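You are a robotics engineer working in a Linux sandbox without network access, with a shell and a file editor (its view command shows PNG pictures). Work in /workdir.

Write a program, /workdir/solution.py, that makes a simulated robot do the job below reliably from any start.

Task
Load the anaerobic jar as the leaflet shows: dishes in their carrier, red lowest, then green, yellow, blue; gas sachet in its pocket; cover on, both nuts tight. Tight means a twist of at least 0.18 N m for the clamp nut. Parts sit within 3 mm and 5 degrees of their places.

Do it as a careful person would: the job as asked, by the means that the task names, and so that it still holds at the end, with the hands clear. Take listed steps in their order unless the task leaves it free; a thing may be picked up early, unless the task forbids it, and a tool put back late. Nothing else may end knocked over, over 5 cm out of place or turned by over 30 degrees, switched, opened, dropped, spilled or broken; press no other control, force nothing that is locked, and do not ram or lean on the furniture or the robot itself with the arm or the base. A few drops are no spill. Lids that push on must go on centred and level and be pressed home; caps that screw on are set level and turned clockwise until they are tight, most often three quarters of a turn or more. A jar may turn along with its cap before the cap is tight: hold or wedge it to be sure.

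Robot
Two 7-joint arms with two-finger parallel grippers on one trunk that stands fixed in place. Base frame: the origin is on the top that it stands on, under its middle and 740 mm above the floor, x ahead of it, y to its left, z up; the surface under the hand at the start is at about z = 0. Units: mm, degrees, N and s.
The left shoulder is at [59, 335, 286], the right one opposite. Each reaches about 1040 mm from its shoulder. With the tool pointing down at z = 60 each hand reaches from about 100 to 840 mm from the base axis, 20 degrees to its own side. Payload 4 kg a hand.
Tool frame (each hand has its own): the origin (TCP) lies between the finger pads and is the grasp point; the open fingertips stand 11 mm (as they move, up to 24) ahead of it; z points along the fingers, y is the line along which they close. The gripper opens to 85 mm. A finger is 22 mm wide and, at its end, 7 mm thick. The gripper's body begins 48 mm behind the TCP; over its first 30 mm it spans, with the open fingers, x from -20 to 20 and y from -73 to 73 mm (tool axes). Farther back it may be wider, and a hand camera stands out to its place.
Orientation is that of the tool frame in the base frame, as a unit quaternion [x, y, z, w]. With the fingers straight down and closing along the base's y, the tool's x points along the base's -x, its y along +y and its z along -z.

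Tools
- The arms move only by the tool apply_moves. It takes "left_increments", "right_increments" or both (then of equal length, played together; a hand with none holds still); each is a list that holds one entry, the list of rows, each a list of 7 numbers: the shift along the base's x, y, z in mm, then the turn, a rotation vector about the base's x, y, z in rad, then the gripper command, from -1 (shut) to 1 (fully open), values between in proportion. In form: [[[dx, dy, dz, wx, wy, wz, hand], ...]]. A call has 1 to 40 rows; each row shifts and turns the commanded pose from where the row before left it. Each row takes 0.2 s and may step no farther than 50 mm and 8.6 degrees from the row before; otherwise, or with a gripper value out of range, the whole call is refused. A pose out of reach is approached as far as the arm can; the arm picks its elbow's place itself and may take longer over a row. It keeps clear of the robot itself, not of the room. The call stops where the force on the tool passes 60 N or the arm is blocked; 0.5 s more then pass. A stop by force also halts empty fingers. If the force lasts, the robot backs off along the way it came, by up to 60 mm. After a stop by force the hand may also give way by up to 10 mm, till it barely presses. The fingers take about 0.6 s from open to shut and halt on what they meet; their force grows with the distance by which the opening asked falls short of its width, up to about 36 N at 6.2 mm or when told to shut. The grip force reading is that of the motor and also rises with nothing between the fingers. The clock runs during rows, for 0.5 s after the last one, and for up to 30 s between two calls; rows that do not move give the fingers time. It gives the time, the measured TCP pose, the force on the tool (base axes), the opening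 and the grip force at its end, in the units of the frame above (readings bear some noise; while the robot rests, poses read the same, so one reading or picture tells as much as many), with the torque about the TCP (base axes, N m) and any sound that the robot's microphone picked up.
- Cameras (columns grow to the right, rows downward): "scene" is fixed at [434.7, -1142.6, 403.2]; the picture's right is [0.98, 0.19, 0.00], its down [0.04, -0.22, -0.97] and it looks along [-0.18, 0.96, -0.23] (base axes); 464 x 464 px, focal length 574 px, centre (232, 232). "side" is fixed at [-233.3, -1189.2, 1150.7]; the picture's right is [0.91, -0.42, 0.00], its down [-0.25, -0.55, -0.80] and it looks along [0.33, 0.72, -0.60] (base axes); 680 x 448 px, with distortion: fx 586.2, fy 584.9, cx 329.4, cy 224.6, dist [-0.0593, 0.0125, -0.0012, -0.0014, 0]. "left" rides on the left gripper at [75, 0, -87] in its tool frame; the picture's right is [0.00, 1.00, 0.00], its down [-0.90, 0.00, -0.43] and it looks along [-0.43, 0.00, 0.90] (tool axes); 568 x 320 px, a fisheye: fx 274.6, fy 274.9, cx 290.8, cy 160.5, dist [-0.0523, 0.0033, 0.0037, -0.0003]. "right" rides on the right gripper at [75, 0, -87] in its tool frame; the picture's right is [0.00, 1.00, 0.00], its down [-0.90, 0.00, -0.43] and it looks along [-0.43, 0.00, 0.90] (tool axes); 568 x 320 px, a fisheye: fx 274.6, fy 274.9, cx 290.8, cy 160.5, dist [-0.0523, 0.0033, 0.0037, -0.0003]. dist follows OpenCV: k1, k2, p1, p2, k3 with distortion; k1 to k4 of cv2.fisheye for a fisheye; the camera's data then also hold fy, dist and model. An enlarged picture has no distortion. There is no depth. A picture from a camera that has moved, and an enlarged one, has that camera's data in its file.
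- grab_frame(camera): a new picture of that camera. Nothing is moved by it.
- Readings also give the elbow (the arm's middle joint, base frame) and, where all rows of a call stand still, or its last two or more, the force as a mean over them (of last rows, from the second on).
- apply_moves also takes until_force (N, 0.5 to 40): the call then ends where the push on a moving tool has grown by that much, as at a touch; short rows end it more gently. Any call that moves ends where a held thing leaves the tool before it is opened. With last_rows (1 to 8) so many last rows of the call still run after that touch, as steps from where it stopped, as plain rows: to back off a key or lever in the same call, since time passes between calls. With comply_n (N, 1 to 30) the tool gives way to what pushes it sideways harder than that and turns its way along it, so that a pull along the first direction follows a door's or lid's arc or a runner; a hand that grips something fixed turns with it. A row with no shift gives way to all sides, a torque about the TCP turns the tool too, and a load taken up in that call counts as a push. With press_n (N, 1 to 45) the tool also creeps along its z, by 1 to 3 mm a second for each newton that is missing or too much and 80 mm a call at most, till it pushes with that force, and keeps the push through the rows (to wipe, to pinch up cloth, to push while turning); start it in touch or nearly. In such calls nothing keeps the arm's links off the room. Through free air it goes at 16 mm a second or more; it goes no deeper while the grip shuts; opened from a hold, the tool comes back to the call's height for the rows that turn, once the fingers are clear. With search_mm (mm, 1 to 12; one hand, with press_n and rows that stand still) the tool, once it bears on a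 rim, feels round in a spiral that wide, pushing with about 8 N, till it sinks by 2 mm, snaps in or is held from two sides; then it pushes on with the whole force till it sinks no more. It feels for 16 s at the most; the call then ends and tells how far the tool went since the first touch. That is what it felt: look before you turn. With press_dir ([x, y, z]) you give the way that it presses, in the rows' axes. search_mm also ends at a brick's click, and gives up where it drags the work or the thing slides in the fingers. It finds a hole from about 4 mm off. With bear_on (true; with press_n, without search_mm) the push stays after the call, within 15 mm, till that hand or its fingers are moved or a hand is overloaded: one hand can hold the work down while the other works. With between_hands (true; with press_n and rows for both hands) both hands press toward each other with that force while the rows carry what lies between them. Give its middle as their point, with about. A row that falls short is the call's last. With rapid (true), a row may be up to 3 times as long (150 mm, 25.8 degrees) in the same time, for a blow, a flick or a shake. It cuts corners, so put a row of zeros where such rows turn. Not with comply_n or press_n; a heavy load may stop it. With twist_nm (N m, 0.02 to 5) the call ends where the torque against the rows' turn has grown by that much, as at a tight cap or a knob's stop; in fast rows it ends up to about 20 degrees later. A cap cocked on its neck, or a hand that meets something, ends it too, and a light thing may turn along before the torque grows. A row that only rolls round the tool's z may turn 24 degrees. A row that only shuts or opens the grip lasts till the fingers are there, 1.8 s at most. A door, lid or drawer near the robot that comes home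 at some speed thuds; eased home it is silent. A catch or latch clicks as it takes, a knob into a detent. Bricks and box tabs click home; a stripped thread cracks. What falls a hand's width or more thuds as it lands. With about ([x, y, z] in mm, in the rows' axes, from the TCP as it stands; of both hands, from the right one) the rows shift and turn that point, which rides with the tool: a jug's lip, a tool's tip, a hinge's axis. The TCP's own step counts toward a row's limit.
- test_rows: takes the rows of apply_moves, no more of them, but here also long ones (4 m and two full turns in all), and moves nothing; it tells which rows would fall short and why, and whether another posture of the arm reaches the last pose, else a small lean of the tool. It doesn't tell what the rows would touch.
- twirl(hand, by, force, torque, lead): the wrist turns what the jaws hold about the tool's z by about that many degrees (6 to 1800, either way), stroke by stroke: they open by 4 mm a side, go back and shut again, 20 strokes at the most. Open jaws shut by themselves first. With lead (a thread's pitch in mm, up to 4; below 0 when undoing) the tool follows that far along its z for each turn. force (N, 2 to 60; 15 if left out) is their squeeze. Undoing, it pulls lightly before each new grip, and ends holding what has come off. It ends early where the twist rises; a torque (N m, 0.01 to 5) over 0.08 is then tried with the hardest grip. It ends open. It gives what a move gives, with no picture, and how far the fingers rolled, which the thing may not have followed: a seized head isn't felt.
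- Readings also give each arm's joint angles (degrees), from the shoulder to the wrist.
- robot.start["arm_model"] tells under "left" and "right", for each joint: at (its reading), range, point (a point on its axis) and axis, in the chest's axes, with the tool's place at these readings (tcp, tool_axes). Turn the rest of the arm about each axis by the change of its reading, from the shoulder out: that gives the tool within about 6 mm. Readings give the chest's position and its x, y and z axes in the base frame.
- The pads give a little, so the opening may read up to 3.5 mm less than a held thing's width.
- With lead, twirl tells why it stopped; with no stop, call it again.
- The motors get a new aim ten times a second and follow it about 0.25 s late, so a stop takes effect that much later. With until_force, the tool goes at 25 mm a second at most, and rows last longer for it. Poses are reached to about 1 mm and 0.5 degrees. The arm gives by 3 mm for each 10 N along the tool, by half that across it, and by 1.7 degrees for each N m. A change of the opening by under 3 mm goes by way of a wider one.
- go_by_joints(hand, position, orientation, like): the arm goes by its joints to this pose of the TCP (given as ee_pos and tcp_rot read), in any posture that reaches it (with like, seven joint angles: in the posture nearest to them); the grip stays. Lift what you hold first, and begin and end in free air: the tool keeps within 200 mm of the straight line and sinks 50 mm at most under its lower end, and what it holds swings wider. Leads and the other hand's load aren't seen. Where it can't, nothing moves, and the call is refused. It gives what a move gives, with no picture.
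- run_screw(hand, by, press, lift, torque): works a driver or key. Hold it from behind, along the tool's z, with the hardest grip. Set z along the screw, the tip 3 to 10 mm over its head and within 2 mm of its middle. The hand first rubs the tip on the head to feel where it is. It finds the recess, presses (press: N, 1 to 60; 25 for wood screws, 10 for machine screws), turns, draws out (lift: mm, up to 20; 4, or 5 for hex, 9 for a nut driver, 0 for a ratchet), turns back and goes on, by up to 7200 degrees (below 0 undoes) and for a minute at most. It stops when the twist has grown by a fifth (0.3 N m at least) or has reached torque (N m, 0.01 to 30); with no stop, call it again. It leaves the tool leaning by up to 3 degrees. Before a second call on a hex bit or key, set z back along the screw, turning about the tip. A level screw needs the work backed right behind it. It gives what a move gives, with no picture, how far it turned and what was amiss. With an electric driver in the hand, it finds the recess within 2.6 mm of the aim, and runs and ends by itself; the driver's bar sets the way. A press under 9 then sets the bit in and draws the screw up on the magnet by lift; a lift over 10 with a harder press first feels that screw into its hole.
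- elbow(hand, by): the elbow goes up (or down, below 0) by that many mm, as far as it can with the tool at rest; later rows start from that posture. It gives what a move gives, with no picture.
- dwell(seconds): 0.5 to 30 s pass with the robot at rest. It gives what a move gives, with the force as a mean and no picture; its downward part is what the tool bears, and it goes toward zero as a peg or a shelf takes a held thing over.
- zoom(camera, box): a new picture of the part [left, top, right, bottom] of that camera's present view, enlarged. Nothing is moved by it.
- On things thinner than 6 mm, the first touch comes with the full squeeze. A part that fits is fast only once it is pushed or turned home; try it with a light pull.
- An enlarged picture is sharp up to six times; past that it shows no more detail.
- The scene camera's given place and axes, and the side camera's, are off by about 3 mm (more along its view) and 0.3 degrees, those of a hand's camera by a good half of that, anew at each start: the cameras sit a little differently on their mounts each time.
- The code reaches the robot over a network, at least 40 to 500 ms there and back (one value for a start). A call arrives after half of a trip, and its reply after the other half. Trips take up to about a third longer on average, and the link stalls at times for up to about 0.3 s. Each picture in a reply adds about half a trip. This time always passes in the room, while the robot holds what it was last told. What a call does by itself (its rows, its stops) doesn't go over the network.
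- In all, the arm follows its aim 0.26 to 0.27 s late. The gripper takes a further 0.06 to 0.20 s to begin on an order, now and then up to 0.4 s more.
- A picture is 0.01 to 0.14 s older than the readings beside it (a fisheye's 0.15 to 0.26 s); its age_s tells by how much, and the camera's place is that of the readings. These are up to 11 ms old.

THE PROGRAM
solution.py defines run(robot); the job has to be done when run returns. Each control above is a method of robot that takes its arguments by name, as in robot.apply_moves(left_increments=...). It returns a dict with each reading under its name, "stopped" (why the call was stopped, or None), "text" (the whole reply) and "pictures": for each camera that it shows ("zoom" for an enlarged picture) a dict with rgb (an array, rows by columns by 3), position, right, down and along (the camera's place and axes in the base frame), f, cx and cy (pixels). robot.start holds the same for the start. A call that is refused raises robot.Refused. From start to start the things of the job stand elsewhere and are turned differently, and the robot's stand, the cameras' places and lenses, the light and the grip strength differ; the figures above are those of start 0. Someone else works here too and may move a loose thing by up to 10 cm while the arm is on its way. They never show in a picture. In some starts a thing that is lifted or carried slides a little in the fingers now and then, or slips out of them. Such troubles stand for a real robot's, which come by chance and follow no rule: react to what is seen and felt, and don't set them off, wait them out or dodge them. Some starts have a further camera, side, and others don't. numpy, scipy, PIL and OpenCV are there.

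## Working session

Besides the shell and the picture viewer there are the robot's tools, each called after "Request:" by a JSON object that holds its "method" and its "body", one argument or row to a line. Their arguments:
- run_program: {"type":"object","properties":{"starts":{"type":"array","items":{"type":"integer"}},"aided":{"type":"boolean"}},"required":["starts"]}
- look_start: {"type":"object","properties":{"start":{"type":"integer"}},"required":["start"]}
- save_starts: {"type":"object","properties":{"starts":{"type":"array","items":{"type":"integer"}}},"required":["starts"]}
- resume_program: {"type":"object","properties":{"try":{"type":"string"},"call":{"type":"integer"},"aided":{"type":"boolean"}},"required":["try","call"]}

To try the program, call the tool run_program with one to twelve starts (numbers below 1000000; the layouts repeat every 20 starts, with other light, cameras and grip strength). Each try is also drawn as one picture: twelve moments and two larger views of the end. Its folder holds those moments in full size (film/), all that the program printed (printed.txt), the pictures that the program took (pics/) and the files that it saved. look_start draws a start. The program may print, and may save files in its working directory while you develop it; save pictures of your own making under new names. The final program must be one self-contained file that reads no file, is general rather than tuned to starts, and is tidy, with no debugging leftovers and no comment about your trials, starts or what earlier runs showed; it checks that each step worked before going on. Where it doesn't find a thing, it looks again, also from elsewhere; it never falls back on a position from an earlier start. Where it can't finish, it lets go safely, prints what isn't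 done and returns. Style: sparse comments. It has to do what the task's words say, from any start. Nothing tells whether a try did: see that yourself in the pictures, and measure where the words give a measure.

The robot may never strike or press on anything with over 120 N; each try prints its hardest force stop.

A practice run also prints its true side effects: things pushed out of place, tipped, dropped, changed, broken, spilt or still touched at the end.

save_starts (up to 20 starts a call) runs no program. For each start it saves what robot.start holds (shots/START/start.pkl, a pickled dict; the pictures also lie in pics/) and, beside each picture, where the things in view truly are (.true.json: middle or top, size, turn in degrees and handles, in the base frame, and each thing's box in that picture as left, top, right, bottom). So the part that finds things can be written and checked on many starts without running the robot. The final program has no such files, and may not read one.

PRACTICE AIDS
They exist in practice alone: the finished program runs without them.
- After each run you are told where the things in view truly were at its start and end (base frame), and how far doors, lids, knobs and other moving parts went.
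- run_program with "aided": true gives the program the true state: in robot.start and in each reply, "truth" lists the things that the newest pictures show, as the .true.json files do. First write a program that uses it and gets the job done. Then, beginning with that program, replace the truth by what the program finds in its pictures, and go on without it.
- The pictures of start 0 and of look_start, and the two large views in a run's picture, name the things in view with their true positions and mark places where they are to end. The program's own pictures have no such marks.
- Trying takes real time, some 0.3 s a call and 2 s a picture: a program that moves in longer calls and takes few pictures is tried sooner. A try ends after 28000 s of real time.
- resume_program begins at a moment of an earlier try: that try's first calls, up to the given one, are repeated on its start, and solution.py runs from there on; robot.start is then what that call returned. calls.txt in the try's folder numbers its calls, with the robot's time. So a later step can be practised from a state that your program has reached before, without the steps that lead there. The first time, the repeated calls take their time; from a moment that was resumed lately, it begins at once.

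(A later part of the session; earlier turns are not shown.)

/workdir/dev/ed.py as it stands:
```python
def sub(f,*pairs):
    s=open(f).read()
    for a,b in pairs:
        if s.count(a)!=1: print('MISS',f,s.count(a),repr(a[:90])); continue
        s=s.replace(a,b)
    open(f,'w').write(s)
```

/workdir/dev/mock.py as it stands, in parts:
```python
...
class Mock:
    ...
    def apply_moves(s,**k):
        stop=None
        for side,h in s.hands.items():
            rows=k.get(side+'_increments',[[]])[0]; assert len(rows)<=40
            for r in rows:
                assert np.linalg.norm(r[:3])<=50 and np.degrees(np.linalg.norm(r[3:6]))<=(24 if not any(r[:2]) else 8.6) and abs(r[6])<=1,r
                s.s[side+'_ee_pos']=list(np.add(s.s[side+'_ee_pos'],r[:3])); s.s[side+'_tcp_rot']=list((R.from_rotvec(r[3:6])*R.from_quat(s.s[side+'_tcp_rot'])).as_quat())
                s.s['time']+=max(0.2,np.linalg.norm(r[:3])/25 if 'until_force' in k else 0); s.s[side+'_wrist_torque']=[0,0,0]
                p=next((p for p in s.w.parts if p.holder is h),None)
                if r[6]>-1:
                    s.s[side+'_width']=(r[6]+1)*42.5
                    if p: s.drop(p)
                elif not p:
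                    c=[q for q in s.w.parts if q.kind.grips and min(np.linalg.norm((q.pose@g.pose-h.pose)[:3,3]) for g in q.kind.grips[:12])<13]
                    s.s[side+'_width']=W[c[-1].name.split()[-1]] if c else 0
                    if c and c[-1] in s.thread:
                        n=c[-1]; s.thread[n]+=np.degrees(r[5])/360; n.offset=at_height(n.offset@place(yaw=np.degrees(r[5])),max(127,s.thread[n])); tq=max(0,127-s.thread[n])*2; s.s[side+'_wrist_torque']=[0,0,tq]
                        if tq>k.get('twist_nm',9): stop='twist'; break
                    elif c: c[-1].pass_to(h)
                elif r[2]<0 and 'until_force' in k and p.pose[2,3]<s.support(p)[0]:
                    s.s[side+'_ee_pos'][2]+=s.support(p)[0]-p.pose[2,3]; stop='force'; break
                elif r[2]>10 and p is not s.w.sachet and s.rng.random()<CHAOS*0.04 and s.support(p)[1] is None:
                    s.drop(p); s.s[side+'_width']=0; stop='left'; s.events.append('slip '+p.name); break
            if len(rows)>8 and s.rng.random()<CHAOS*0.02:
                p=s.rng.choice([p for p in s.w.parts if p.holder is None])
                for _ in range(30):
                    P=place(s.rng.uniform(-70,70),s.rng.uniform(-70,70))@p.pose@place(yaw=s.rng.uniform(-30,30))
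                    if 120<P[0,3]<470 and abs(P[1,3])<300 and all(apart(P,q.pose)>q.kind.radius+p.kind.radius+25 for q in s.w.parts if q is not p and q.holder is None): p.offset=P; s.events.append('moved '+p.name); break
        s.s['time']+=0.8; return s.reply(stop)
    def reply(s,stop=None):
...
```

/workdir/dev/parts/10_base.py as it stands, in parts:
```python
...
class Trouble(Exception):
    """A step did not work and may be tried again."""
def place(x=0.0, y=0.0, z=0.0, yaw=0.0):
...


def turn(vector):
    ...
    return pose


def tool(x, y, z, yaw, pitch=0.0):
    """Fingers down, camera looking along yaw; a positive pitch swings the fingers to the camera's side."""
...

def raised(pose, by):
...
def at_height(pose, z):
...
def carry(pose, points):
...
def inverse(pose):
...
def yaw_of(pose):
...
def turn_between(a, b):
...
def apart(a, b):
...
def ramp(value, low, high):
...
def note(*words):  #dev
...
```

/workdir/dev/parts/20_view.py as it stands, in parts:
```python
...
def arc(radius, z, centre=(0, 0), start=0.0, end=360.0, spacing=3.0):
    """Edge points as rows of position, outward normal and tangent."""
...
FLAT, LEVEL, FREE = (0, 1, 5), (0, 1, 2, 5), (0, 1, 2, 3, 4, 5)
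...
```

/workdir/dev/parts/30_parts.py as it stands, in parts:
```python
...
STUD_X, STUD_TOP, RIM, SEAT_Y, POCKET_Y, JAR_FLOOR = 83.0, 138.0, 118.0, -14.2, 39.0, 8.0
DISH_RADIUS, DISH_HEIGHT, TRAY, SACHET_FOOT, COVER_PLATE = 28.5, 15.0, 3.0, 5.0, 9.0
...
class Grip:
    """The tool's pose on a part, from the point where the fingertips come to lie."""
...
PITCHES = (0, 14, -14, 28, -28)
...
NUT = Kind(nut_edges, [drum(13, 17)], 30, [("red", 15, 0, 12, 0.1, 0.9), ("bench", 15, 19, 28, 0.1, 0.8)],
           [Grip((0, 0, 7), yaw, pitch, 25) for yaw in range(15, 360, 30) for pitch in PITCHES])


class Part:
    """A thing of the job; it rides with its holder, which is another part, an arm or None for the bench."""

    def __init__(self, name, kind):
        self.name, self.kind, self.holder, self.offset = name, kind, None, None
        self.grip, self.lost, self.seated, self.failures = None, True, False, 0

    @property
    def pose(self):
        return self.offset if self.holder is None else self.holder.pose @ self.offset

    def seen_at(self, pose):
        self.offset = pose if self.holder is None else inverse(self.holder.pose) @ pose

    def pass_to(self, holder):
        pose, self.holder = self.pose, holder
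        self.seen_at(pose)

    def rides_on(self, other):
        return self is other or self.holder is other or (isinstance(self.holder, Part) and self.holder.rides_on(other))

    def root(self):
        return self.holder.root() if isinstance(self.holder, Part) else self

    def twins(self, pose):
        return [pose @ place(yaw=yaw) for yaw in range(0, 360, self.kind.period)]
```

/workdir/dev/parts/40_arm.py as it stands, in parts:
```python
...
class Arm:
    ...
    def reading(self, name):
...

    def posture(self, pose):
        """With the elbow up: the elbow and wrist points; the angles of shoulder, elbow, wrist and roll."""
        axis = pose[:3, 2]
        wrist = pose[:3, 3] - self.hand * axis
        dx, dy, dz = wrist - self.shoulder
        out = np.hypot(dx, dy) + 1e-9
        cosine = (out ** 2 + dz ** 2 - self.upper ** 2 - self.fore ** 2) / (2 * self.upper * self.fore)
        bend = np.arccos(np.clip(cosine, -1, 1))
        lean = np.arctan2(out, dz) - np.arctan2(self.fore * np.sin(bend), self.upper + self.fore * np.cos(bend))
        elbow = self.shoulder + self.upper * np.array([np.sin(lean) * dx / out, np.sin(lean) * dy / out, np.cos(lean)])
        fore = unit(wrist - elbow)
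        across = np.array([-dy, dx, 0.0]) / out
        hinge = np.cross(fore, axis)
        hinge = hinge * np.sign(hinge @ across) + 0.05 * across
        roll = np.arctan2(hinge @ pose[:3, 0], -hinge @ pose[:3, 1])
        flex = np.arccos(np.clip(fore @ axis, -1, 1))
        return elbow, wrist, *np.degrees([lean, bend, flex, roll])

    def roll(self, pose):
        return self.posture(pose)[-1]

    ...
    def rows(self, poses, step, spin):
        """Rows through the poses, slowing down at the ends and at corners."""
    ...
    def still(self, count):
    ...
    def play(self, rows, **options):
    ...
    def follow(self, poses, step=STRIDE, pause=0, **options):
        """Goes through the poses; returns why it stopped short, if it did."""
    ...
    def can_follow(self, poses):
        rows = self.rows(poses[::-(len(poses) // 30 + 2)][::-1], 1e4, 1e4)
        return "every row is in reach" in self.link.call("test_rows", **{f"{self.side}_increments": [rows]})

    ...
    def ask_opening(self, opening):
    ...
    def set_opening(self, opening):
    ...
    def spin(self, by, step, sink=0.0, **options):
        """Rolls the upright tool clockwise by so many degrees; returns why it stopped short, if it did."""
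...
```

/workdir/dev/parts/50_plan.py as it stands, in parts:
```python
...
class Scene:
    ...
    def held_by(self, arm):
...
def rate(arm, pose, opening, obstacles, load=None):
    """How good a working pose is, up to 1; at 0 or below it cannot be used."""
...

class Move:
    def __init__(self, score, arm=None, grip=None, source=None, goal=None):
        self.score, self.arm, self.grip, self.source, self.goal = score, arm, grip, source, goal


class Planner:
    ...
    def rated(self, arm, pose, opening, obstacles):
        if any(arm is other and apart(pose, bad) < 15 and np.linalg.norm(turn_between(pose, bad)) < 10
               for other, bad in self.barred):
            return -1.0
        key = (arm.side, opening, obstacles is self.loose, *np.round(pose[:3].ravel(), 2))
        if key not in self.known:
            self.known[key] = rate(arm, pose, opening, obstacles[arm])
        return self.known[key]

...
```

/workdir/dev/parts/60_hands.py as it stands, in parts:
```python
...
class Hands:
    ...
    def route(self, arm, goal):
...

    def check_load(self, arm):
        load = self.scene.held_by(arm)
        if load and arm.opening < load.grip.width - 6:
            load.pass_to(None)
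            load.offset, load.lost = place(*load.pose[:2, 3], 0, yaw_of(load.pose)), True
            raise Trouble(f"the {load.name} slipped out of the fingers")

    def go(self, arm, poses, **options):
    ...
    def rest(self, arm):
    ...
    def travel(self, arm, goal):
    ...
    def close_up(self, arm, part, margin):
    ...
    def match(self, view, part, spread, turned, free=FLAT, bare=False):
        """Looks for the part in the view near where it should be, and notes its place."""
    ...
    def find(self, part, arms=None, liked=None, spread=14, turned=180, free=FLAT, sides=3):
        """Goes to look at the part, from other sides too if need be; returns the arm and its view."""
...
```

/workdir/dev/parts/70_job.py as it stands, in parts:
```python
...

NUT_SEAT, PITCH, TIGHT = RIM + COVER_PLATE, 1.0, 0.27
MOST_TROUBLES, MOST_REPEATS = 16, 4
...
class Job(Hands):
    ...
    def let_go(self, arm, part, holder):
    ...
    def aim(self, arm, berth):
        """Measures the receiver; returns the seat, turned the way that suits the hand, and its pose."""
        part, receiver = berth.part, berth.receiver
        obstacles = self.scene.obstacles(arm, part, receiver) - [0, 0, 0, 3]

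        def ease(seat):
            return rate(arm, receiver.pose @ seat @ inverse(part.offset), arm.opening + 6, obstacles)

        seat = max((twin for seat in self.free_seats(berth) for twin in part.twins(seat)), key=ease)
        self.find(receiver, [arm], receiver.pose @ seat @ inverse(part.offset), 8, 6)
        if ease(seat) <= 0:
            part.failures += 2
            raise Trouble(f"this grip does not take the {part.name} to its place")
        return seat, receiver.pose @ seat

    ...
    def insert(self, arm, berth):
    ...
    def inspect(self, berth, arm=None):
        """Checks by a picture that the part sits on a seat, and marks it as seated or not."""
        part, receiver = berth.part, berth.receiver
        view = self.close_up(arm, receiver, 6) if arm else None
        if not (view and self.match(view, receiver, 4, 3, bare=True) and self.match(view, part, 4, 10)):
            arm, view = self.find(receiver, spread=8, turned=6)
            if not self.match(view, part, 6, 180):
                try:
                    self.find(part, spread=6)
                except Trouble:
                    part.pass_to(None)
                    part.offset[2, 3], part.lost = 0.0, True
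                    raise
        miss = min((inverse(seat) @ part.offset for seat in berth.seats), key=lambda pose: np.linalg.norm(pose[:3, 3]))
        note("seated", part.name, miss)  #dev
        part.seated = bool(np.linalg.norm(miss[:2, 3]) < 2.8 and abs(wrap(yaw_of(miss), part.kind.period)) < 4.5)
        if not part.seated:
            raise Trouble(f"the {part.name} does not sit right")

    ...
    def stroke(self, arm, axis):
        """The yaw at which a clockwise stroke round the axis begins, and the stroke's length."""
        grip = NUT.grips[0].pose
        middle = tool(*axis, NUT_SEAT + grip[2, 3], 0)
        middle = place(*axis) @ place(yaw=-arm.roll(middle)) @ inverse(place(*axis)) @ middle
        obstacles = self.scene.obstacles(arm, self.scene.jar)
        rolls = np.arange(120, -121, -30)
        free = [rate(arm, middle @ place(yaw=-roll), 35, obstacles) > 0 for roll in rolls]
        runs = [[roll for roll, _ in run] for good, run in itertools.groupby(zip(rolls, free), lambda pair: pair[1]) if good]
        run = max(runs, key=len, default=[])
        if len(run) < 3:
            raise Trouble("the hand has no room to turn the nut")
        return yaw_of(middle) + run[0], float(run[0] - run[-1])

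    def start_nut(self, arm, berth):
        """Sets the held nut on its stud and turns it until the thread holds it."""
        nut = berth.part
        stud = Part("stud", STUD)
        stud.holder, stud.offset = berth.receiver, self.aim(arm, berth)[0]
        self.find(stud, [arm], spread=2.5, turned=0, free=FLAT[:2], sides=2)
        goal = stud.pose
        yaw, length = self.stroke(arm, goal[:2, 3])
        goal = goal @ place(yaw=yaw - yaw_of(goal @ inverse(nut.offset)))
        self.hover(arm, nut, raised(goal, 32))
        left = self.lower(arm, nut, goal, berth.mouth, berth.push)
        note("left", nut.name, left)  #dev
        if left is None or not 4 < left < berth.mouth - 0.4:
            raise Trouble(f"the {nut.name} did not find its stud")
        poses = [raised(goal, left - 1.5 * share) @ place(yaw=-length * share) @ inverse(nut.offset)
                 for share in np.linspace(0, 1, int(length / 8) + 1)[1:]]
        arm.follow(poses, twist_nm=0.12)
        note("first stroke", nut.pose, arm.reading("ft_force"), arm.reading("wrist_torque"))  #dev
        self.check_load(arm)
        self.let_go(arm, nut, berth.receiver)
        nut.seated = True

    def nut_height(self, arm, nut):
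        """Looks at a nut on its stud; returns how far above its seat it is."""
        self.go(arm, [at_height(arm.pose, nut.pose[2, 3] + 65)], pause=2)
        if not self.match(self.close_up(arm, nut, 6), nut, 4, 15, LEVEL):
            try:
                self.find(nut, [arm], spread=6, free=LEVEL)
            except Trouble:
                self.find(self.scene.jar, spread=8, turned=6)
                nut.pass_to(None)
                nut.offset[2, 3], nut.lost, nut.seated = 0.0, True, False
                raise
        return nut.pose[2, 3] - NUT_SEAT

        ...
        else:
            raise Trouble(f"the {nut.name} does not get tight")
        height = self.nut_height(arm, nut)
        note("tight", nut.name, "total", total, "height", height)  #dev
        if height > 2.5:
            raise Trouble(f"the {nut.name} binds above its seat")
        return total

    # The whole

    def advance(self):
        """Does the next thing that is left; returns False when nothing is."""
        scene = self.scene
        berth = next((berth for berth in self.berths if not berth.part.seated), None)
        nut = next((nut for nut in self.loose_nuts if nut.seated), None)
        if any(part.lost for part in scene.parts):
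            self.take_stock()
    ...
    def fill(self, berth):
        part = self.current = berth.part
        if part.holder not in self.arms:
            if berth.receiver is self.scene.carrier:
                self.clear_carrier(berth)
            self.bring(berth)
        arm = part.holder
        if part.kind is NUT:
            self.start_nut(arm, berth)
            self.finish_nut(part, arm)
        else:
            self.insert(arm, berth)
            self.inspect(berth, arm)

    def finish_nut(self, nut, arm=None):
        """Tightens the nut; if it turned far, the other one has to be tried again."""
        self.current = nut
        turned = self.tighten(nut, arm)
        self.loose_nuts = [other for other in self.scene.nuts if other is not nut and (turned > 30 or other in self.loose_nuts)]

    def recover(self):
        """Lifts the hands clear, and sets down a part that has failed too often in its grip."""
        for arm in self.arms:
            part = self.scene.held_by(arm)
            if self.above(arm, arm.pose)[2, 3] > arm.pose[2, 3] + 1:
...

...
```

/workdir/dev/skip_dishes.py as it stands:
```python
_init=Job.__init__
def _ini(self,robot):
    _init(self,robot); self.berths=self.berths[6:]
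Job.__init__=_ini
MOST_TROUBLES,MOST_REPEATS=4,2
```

```bash
cd /workdir/dev; python3 - <<'EOF'
import re,sys
sys.path.insert(0,'.')
from ed import sub
s=open('parts/70_job.py').read()
a=s.index('    def nut_height(self'); b=s.index('    # The whole')
new='''    def look_at_nut(self, arm, nut):
        """Looks at a nut on its stud from just above; returns how far over its seat it is."""
        self.go(arm, [at_height(arm.pose, nut.pose[2, 3] + 65)], pause=2)
        if not self.match(self.close_up(arm, nut, 6), nut, 4, 15, LEVEL):
            try:
                self.find(nut, [arm], spread=6, free=LEVEL)
            except Trouble:
                self.find(self.scene.jar, spread=8, turned=6)
                self.write_off(nut)
                raise
        return nut.pose[2, 3] - NUT_SEAT

    def regrip(self, arm, nut, first):
        """Rolls the open hand back to at most this yaw and shuts it on the nut."""
        yaw = first - (first - yaw_of(nut.pose) - 15) % 30
        pose = tool(*nut.pose[:2, 3], max(nut.pose[2, 3], NUT_SEAT) + NUT_GRIP, yaw)
        arm.ask_opening(NUT_OPENING)
        arm.spin(arm.roll(arm.pose) - arm.roll(pose), 23.5)
        self.go(arm, [pose], step=5, until_force=5)
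        arm.set_opening(0)
        if not 20 < arm.opening < 29:
            arm.set_opening(NUT_OPENING)
            self.scene.jar.lost = True
            raise Trouble(f"the fingers did not close on the {nut.name}")

    def screw(self, arm, nut, by, step, limit):
        """Turns the gripped nut on; returns how far it went and whether the twist stopped it."""
        before = arm.roll(arm.pose)
        stopped = arm.spin(by, step, PITCH * by / 360, twist_nm=limit)
        turned = before - arm.roll(arm.pose)
        nut.seen_at(place(*nut.pose[:2, 3], nut.pose[2, 3] - PITCH * turned / 360, yaw_of(arm.pose) - 15))
        note("screw", round(nut.pose[2, 3] - NUT_SEAT, 1), "turned", round(turned), arm.pose, arm.opening, arm.reading("ft_force"), arm.reading("wrist_torque"))  #dev
        return turned, bool(stopped)

    def run_down(self, arm, nut):
        """Spins a started nut down until it meets the cover."""
        first, length = self.stroke(arm, nut.pose[:2, 3])
        stalls = 0
        while stalls < 3 and nut.pose[2, 3] > NUT_SEAT - 0.8:
            close = nut.pose[2, 3] < NUT_SEAT + 1.8
            self.regrip(arm, nut, first)
            _, stopped = self.screw(arm, nut, length, 12 if close else 23.5, 0.1)
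            stalls += 3 if close and (stopped or arm.twist > 0.13) else stopped
            arm.set_opening(NUT_OPENING)
        nut.offset[2, 3] = max(nut.offset[2, 3], NUT_SEAT)
        self.go(arm, [raised(arm.pose, 25)], step=8)

    def hold_down(self, arm, pose):
        """Presses the shut fingers on the cover, so that the jar cannot turn along with a nut."""
        arm.ask_opening(0)
        self.go(arm, self.route(arm, raised(pose, 12)), pause=1)
        arm.follow([raised(pose, -4)], step=3, until_force=3)
        arm.play(arm.still(6), press_n=HOLD_DOWN, press_dir=[0, 0, -1], bear_on=True)
        note("hold", arm.pose, arm.pose[:3, 3] - pose[:3, 3], arm.reading("ft_force"))  #dev
        if arm.reading("ft_force")[2] < HOLD_DOWN / 2 or abs(arm.pose[2, 3] - pose[2, 3]) > 6:
            self.barred.append((arm, pose))
            raise Trouble("the hand does not bear on the cover")

    def tighten(self, arm, nut, first):
        """Turns the nut on by small steps until it bears the twist at rest; returns by how many degrees."""
        total, strained, most = 0.0, 0.0, 0.0
        while total < 720:
            self.regrip(arm, nut, first)
            end = total + LAST_STROKE
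            while total < end and most < TIGHT and strained < 120:
                by = 7.0 if most > 0.09 else 15.0
                turned, _ = self.screw(arm, nut, by, 4, 0.25)
                total, most = total + max(turned, 3), max(most, arm.twist)
                strained += by * (most > 0.13)
            arm.set_opening(NUT_OPENING)
            if most >= TIGHT or strained >= 120:
                break
        if most < 0.8 * TIGHT:
            raise Trouble(f"the {nut.name} does not get tight")
        return total

    def finish_nut(self, nut):
        """Tightens the nut with the jar held; if it turned far, the other one has to be tried again."""
        self.current = nut
        self.find(self.scene.jar, spread=20, turned=15)
        arm, grip, helper, press = pair_hands(self.scene, nut, self.barred)
        note("pair", arm.side, grip, press)  #dev
        arm.ask_opening(NUT_OPENING)
        self.travel(arm, at_height(grip, nut.pose[2, 3] + 65))
        if self.look_at_nut(arm, nut) > 2.2 and nut.failures < 2:
            nut.failures += 1
            return self.run_down(arm, nut)
        self.hold_down(helper, press)
        turned = self.tighten(arm, nut, yaw_of(grip) + LAST_STROKE / 2 + 15)
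        self.go(helper, [raised(helper.pose, 20)], step=8)
        self.rest(helper)
        height = self.look_at_nut(arm, nut)
        note("tight", nut.name, "turned", turned, "height", height)  #dev
        if height > 2.5:
            raise Trouble(f"the {nut.name} binds above its seat")
        self.loose_nuts = [other for other in self.scene.nuts if other is not nut and (turned > 30 or other in self.loose_nuts)]

'''
s=s[:a]+new+s[b:]
a=s.index('    def finish_nut(self, nut, arm=None)'); b=s.index('    def recover(')
s=s[:a]+s[b:]
open('parts/70_job.py','w').write(s)
sub('parts/70_job.py',
('NUT_SEAT, PITCH, TIGHT = RIM + COVER_PLATE, 1.0, 0.27','PITCH, TIGHT, HOLD_DOWN = 1.0, 0.28, 15.0'),
('''            self.finish_nut(part, arm)
''','''            self.look_at_nut(arm, part)
            self.run_down(arm, part)
'''),
('''        grip = NUT.grips[0].pose
        middle = tool(*axis, NUT_SEAT + grip[2, 3], 0)
        middle = place(*axis) @ place(yaw=-arm.roll(middle)) @ inverse(place(*axis)) @ middle
''','''        middle = tool(*axis, NUT_SEAT + NUT_GRIP, -arm.roll(tool(*axis, NUT_SEAT + NUT_GRIP, 0)))
'''),
('middle @ place(yaw=-roll), 35, obstacles','middle @ place(yaw=-roll), NUT_OPENING, obstacles'),
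('''                    part.pass_to(None)
                    part.offset[2, 3], part.lost = 0.0, True
                    raise
''','''                    self.write_off(part)
                    raise
'''),
('''        self.let_go(arm, nut, berth.receiver)
        nut.seated = True
''','''        self.let_go(arm, nut, berth.receiver)
        nut.seated, nut.failures = True, 0
'''),
("self.find(receiver, [arm], receiver.pose @ seat @ inverse(part.offset), 8, 6)","self.find(receiver, [arm], receiver.pose @ seat @ inverse(part.offset), 12, 10)"),
)
sub('parts/60_hands.py',
('''    def check_load(self, arm):
        load = self.scene.held_by(arm)
        if load and arm.opening < load.grip.width - 6:
            load.pass_to(None)
            load.offset, load.lost = place(*load.pose[:2, 3], 0, yaw_of(load.pose)), True
''','''    def write_off(self, part):
        """Takes the part for fallen; it is looked for again."""
        part.offset, part.holder = place(*part.pose[:2, 3], 0, yaw_of(part.pose)), None
        part.lost, part.seated = True, False

    def check_load(self, arm):
        load = self.scene.held_by(arm)
        if load and arm.opening < load.grip.width - 6:
            self.write_off(load)
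'''))
sub('parts/30_parts.py',
('[Grip((0, 0, 7), yaw, pitch, 25) for yaw in range(15, 360, 30) for pitch in PITCHES])\n',
 '[Grip((0, 0, 6), yaw, pitch, 25) for yaw in range(15, 360, 30) for pitch in PITCHES])\nNUT_SEAT, NUT_GRIP, NUT_OPENING, LAST_STROKE = RIM + COVER_PLATE, NUT.grips[0].pose[2, 3], 36.0, 60.0\n'))
sub('parts/40_arm.py',
('''    def posture(self, pose):''','''    @property
    def twist(self):
        """The torque against a clockwise turn."""
        return float(self.reading("wrist_torque")[2])

    def posture(self, pose):'''),
('''    def roll(self, pose):''','''    def skeleton(self, pose):
        """Points along the middle of the arm and the hand, and out to the camera."""
        elbow, wrist = self.posture(pose)[:2]
        palm, camera = carry(pose, [(0, 0, -70), (60, 0, -110)])
        return np.vstack([np.linspace(a, b, 8) for a, b in ((camera, palm), (palm, wrist), (wrist, elbow))])

    def roll(self, pose):'''))
s=open('parts/50_plan.py').read()
s=s.replace('''        if any(arm is other and apart(pose, bad) < 15 and np.linalg.norm(turn_between(pose, bad)) < 10
               for other, bad in self.barred):
            return -1.0
''','''        if is_barred(arm, pose, self.barred):
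            return -1.0
''').replace('''class Move:''','''def is_barred(arm, pose, barred):
    return any(arm is other and apart(pose, bad) < 15 and np.linalg.norm(turn_between(pose, bad)) < 10 for other, bad in barred)


def pair_hands(scene, nut, barred):
    """The arm that turns the nut and its pose mid-stroke; the arm that holds the cover down and its pose."""
    obstacles, cover = scene.obstacles(close=scene.jar), scene.cover.pose
    spots = [spot for spot in arc(50, COVER_PLATE, spacing=26)[:, :3] if apart(cover @ place(*spot), nut.pose) > 95]
    presses = [cover @ Grip(spot, yaw, pitch, 0).pose for spot in spots for yaw in range(0, 360, 30) for pitch in (-20, -35)]
    grips = [tool(*nut.pose[:2, 3], NUT_SEAT + NUT_GRIP, yaw) for yaw in range(0, 360, 30)]
    best, score = None, 0.0
    for arm, helper in itertools.permutations(scene.arms):
        holds = [(rate(helper, raised(press, 3), 0, obstacles), press, cKDTree(helper.skeleton(press)))
                 for press in presses if not is_barred(helper, press, barred)]
        for grip in (grip for grip in grips if not is_barred(arm, grip, barred)):
            stroke = [grip @ place(yaw=yaw) for yaw in (-LAST_STROKE / 2 - 15, 0, LAST_STROKE / 2 + 15)]
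            ease = min(rate(arm, pose, NUT_OPENING, obstacles) for pose in stroke)
            body = np.vstack([arm.skeleton(pose) for pose in stroke])
            for hold, press, other in (entry for entry in holds if min(ease, entry[0]) > 0):
                gap = ramp(other.query(body)[0].min(), 130, 230)
                worth = min(ease, hold, gap) + 0.1 * (ease + hold + gap)
                if worth > score and gap > 0:
                    best, score = (arm, grip, helper, press), worth
                    pair_hands.info = np.round([ease, hold, gap], 2)  #dev
    if best is None:
        raise Trouble(f"the hands have no room to tighten the {nut.name}")
    note("pair_hands", pair_hands.info)  #dev
    return best


class Move:''')
open('parts/50_plan.py','w').write(s)
sub('mock.py',
("        s.s['time']+=0.8; return s.reply(stop)","            s.s[side+'_ft_force']=[0,0,k.get('press_n',0)]\n        s.s['time']+=0.8; return s.reply(stop)"),
("tq=max(0,127-s.thread[n])*2;","tq=max(0,127-s.thread[n])*2; t0=tq if t0 is None else t0;"),
("if tq>k.get('twist_nm',9)","if tq-t0>k.get('twist_nm',9)"),
("        stop=None\n","        stop=t0=None\n"))
EOF
./build_dev.sh; (python3 mock.py 0 1 2 3 4 5 6 7 8 9 > /tmp/mk0.txt 2>&1 &); python3 mock.py 10 11 12 13 14 15 16 17 18 19 > /tmp/mk1.txt 2>&1; sleep 15; cat /tmp/mk[01].txt | cut -c1-200 | paste - - - | cut -c1-200; for i in $(seq 0 19); do echo $i $(grep -h "pair" /tmp/mocklog$i.txt | cut -d']' -f2- | sed 's/pair_hands//; s/pair//' | cut -c1-150 | head -4); done | cut -c1-260
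```

```text
== 0	The jar is loaded and closed.	   True 805 s 74 pics 509 calls 3 detours 0 11 []
== 1	The jar is loaded and closed.	   True 803 s 72 pics 495 calls 2 detours 0 8 []
== 2	The jar is loaded and closed.	   True 804 s 74 pics 513 calls 3 detours 0 9 []
== 3	The jar is loaded and closed.	   True 747 s 68 pics 464 calls 0 detours 0 10 []
== 4	The jar is loaded and closed.	   True 799 s 72 pics 502 calls 2 detours 0 7 []
== 5	The jar is loaded and closed.	   True 794 s 72 pics 497 calls 2 detours 0 7 []
== 6	The jar is loaded and closed.	   True 831 s 74 pics 514 calls 2 detours 1 8 []
== 7	The jar is loaded and closed.	   True 833 s 74 pics 514 calls 3 detours 0 7 []
== 8	The jar is loaded and closed.	   True 829 s 74 pics 517 calls 3 detours 0 8 []
== 9	The jar is loaded and closed.	   True 788 s 70 pics 489 calls 1 detours 0 6 []
== 10	The jar is loaded and closed.	   True 776 s 70 pics 485 calls 1 detours 0 11 []
== 11	The jar is loaded and closed.	   True 830 s 74 pics 517 calls 3 detours 0 10 []
== 12	The jar is loaded and closed.	   True 762 s 70 pics 483 calls 1 detours 0 7 []
== 13	The jar is loaded and closed.	   True 856 s 76 pics 533 calls 4 detours 0 9 []
== 14	The jar is loaded and closed.	   True 774 s 70 pics 485 calls 0 detours 1 8 []
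== 15	The jar is loaded and closed.	   True 849 s 74 pics 517 calls 3 detours 0 10 []
== 16	The jar is loaded and closed.	   True 741 s 68 pics 466 calls 0 detours 0 6 []
== 17	The jar is loaded and closed.	   True 862 s 76 pics 532 calls 4 detours 0 7 []
== 18	The jar is loaded and closed.	   True 749 s 70 pics 478 calls 1 detours 0 5 []
== 19	The jar is loaded and closed.	   True 716 s 68 pics 461 calls 0 detours 0 5 []
0 [0.48, 0.87, 0.56] left [295.78, 94.08, 157.1, 30.0, 0.0] [432.83, 44.45, 153.15, 155.0, 35.0] [0.89, 0.87, 0.57] left [446.22, 23.92, 157.1, 120.0, 0.0] [309.17, 73.55, 153.15, -25.0, 35.0]
1 [0.89, 0.75, 0.57] left [395.39, 184.99, 157.1, -150.0, 0.0] [357.89, 44.14, 153.15, 70.0, 35.0] [0.75, 0.87, 0.47] right [338.61, 29.01, 157.1, 150.0, 0.0] [368.95, 170.49, 153.15, -80.0, 35.0]
2 [0.64, 0.86, 0.53] left [298.2, -70.21, 157.1, 30.0, 0.0] [439.79, -100.05, 153.15, 146.0, 35.0] [0.89, 0.87, 0.57] left [463.8, -81.79, 157.1, 150.0, 0.0] [318.06, -84.57, 153.15, -4.0, 35.0]
3 [0.59, 0.87, 0.57] right [265.81, -41.55, 157.1, -30.0, 0.0] [411.38, -34.16, 153.15, -172.0, 35.0] [0.89, 0.86, 0.57] right [430.19, -18.45, 157.1, -120.0, 0.0] [288.22, -51.47, 153.15, 8.0, 35.0]
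4 [0.89, 0.87, 0.45] right [361.11, 73.34, 157.1, -60.0, 0.0] [505.28, 85.7, 153.15, -153.0, 35.0] [0.89, 0.86, 0.57] left [526.89, 64.66, 157.1, 150.0, 0.0] [381.22, 59.33, 153.15, -3.0, 35.0]
5 [0.88, 0.87, 0.57] right [357.68, -69.55, 157.1, 150.0, 0.0] [329.63, 73.49, 153.15, -84.0, 35.0] [0.89, 0.87, 0.53] left [340.32, 95.55, 157.1, -150.0, 0.0] [342.63, -50.2, 153.15, 96.0, 35.0]
6 [0.89, 0.63, 0.56] right [488.23, 139.5, 157.1, 180.0, 0.0] [406.92, 260.47, 153.15, -51.0, 35.0] [0.88, 0.87, 0.52] left [383.77, 268.5, 157.1, -120.0, 0.0] [458.51, 144.6, 153.15, 99.0, 35.0]
7 [0.83, 0.87, 0.55] right [360.0, -33.0, 157.1, 150.0, 0.0] [347.06, 112.19, 153.15, -90.0, 35.0] [0.89, 0.87, 0.55] left [360.0, 133.0, 157.1, -150.0, 0.0] [347.06, -12.19, 153.15, 90.0, 35.0]
8 [0.72, 0.55, 0.54] right [295.66, 3.11, 157.1, 150.0, 0.0] [290.33, 148.78, 153.15, -93.0, 35.0] [0.89, 0.86, 0.56] left [304.34, 168.89, 157.1, -150.0, 0.0] [283.82, 24.58, 153.15, 87.0, 35.0]
9 [0.89, 0.86, 0.54] right [451.77, 2.32, 157.1, 150.0, 0.0] [451.53, 148.08, 153.15, -95.0, 35.0] [0.89, 0.87, 0.56] left [466.23, 167.68, 157.1, -150.0, 0.0] [440.69, 24.18, 153.15, 85.0, 35.0]
10 [0.89, 0.87, 0.56] right [429.9, -73.95, 157.1, 150.0, 0.0] [411.9, 70.7, 153.15, -88.0, 35.0] [0.89, 0.87, 0.55] left [424.1, 91.95, 157.1, -150.0, 0.0] [416.24, -53.6, 153.15, 92.0, 35.0]
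11 [0.89, 0.87, 0.56] right [333.9, -112.95, 157.1, 150.0, 0.0] [315.9, 31.7, 153.15, -88.0, 35.0] [0.82, 0.86, 0.55] left [328.1, 52.95, 157.1, -150.0, 0.0] [320.24, -92.6, 153.15, 92.0, 35.0]
12 [0.89, 0.87, 0.57] right [393.82, -13.24, 157.1, 180.0, 0.0] [266.45, -84.12, 153.15, 24.0, 35.0] [0.58, 0.86, 0.57] right [242.18, -80.76, 157.1, -30.0, 0.0] [380.07, -33.53, 153.15, -156.0, 35.0]
13 [0.8, 0.71, 0.56] right [322.45, -45.99, 157.1, 150.0, 0.0] [306.98, 98.95, 153.15, -89.0, 35.0] [0.89, 0.86, 0.55] left [319.55, 119.99, 157.1, -150.0, 0.0] [309.15, -25.4, 153.15, 91.0, 35.0]
14 [0.82, 0.87, 0.56] right [426.45, 51.01, 157.1, 150.0, 0.0] [410.98, 195.95, 153.15, -89.0, 35.0] [0.8, 0.87, 0.57] left [423.55, 216.99, 157.1, -120.0, 0.0] [413.15, 71.6, 153.15, 91.0, 35.0]
15 [0.56, 0.86, 0.57] left [349.91, 101.96, 157.1, -120.0, 0.0] [392.3, -37.51, 153.15, 112.0, 35.0] [0.89, 0.81, 0.57] right [412.09, -51.96, 157.1, 150.0, 0.0] [369.7, 87.51, 153.15, -68.0, 35.0]
16 [0.66, 0.87, 0.57] left [243.81, 4.55, 157.1, 30.0, 0.0] [389.38, -2.84, 153.15, 172.0, 35.0] [0.89, 0.87, 0.57] left [408.19, -18.55, 157.1, 150.0, 0.0] [262.62, -11.16, 153.15, -8.0, 35.0]
17 [0.74, 0.87, 0.4] right [366.62, -93.12, 157.1, -60.0, 0.0] [509.61, -81.6, 153.15, -143.0, 35.0] [0.89, 0.87, 0.57] right [531.38, -72.88, 157.1, -150.0, 0.0] [388.85, -103.42, 153.15, 7.0, 35.0]
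18 [0.89, 0.87, 0.57] left [443.68, -23.23, 157.1, 180.0, 0.0] [297.92, -23.47, 153.15, -5.0, 35.0] [0.62, 0.86, 0.57] left [278.32, -8.77, 157.1, 30.0, 0.0] [421.82, -34.31, 153.15, 175.0, 35.0]
19 [0.59, 0.87, 0.57] left [316.26, -32.59, 157.1, 30.0, 0.0] [456.99, -70.54, 153.15, 170.0, 35.0] [0.89, 0.87, 0.57] left [479.74, -61.41, 157.1, 120.0, 0.0] [339.01, -23.46, 153.15, -10.0, 35.0]
```

```bash
cd /workdir/dev; python3 - <<'EOF'
import sys
sys.path.insert(0,'.')
from ed import sub
sub('parts/50_plan.py',('min(), 130, 230)','min(), 135, 190)'))
sub('parts/70_job.py',
('''        turned = self.tighten(arm, nut, yaw_of(grip) + LAST_STROKE / 2 + 15)
''','''        if not arm.can_follow(last_stroke(grip)):
            self.barred.append((arm, grip))
            raise Trouble("the hands are in each other's way")
        turned = self.tighten(arm, nut, yaw_of(last_stroke(grip)[0]))
'''))
sub('parts/50_plan.py',
('''            stroke = [grip @ place(yaw=yaw) for yaw in (-LAST_STROKE / 2 - 15, 0, LAST_STROKE / 2 + 15)]
''','''            stroke = last_stroke(grip)
'''),
('''def pair_hands(''','''def last_stroke(middle):
    """The first, middle and last pose that a tightening stroke may take."""
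    return [middle @ place(yaw=way * (LAST_STROKE / 2 + 15)) for way in (-1, 0, 1)]


def pair_hands('''))
sub('parts/40_arm.py',
("rows = self.rows(poses[::-(len(poses) // 30 + 2)][::-1], 1e4, 1e4)","rows = self.rows(poses[::-(len(poses) // 20 + 1)][::-1], 1e4, 1e4)"))
EOF
./build_dev.sh; python3 mock.py 0 17 | cut -c1-200; grep pair /tmp/mocklog0.txt /tmp/mocklog17.txt | cut -c1-200;  ./build_dev.sh skip_dishes.py
```

```text
== 0
The jar is loaded and closed.
   True 807 s 74 pics 511 calls 3 detours 0 9 []
== 17
The jar is loaded and closed.
   True 862 s 76 pics 534 calls 4 detours 0 8 []
/tmp/mocklog0.txt:[462 729s] pair_hands [0.89, 0.88, 0.62]
/tmp/mocklog0.txt:[462 729s] pair right [295.78, 94.08, 157.1, -60.0, 0.0] [431.62, 58.28, 153.15, -145.0, 35.0]
/tmp/mocklog0.txt:[486 767s] pair_hands [0.89, 0.87, 0.94]
/tmp/mocklog0.txt:[486 767s] pair left [446.22, 23.92, 157.1, 120.0, 0.0] [320.11, 97.01, 153.15, -25.0, 35.0]
/tmp/mocklog17.txt:[485 785s] pair_hands [0.74, 0.87, 0.64]
/tmp/mocklog17.txt:[485 785s] pair right [366.62, -93.12, 157.1, -60.0, 0.0] [509.61, -81.6, 153.15, -143.0, 35.0]
/tmp/mocklog17.txt:[511 826s] pair_hands [0.89, 0.87, 0.94]
/tmp/mocklog17.txt:[511 826s] pair right [531.38, -72.88, 157.1, -150.0, 0.0] [388.85, -103.42, 153.15, 7.0, 35.0]
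```

Request:
{"method": "run_program", "body": {
  "starts": [43],
  "aided": true
}}

```text
start 43: the program ran to its end; ended at 1162 s after 693 calls; force stops 0; side effects: none; picture: runs/018_start43/film.png
truly, at the start (base frame, mm): anaerobic jar middle [348.0, -30.0, 69.0], turned -172.0 degrees; dish carrier middle [135.0, -27.0, 50.0], turned 130.0 degrees; culture dish middle [374.0, 326.0, 8.0], turned -109.0 degrees; culture dish middle [264.0, 164.0, 8.0], turned -3.0 degrees; culture dish middle [25.0, 175.0, 8.0], turned 38.0 degrees; culture dish middle [211.0, -234.0, 8.0], turned -66.0 degrees; gas sachet middle [167.0, -338.0, 53.0], turned -95.0 degrees; jar cover middle [378.0, -325.0, 18.0], turned -56.0 degrees; clamp nut middle [307.0, 102.0, 9.0], turned -165.0 degrees; clamp nut middle [154.0, 71.0, 9.0], turned 120.0 degrees; jar leaflet middle [648.0, -134.0, 133.0], turned -91.0 degrees
truly, at the end (base frame, mm): anaerobic jar middle [353.0, -5.0, 69.0], turned 167.0 degrees; dish carrier middle [135.0, -27.0, 50.0], turned 130.0 degrees; culture dish middle [374.0, 326.0, 8.0], turned -109.0 degrees; culture dish middle [264.0, 164.0, 8.0], turned -3.0 degrees; culture dish middle [25.0, 175.0, 8.0], turned 38.0 degrees; culture dish middle [211.0, -234.0, 8.0], turned -66.0 degrees; gas sachet middle [167.0, -338.0, 53.0], turned -95.0 degrees; jar cover middle [354.0, -5.0, 136.0], turned -13.0 degrees; clamp nut middle [434.0, -23.0, 137.0], turned -168.0 degrees; clamp nut middle [272.0, 13.0, 136.0], turned 174.0 degrees; sachet stand middle [167.0, -338.0, 15.0], turned -95.0 degrees; float bell middle [320.0, -510.0, 18.0], turned -90.0 degrees
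Trying again: the first nut does not get tight.
Trying again: the fingers did not close on the first nut.
Trying again: the left arm was stopped: stopped in row 19 (left hand): the arm was blocked (upper arm on something outside); the commanded pose is now the measu
Trying again: the fingers did not close on the first nut.
While clearing away: the left arm was stopped: stopped in row 17 (left hand): the arm was blocked (upper arm on something outside); the commanded pose is now th
While clearing away: the left arm was stopped: stopped in row 3 (left hand): the arm was blocked (upper arm on something outside); the commanded pose is now the
While clearing away: the left arm was stopped: stopped in row 3 (left hand): the arm was blocked (upper arm on something outside); the commanded pose is now the
Not done: the first nut is not tight; the second nut is not tight.
```

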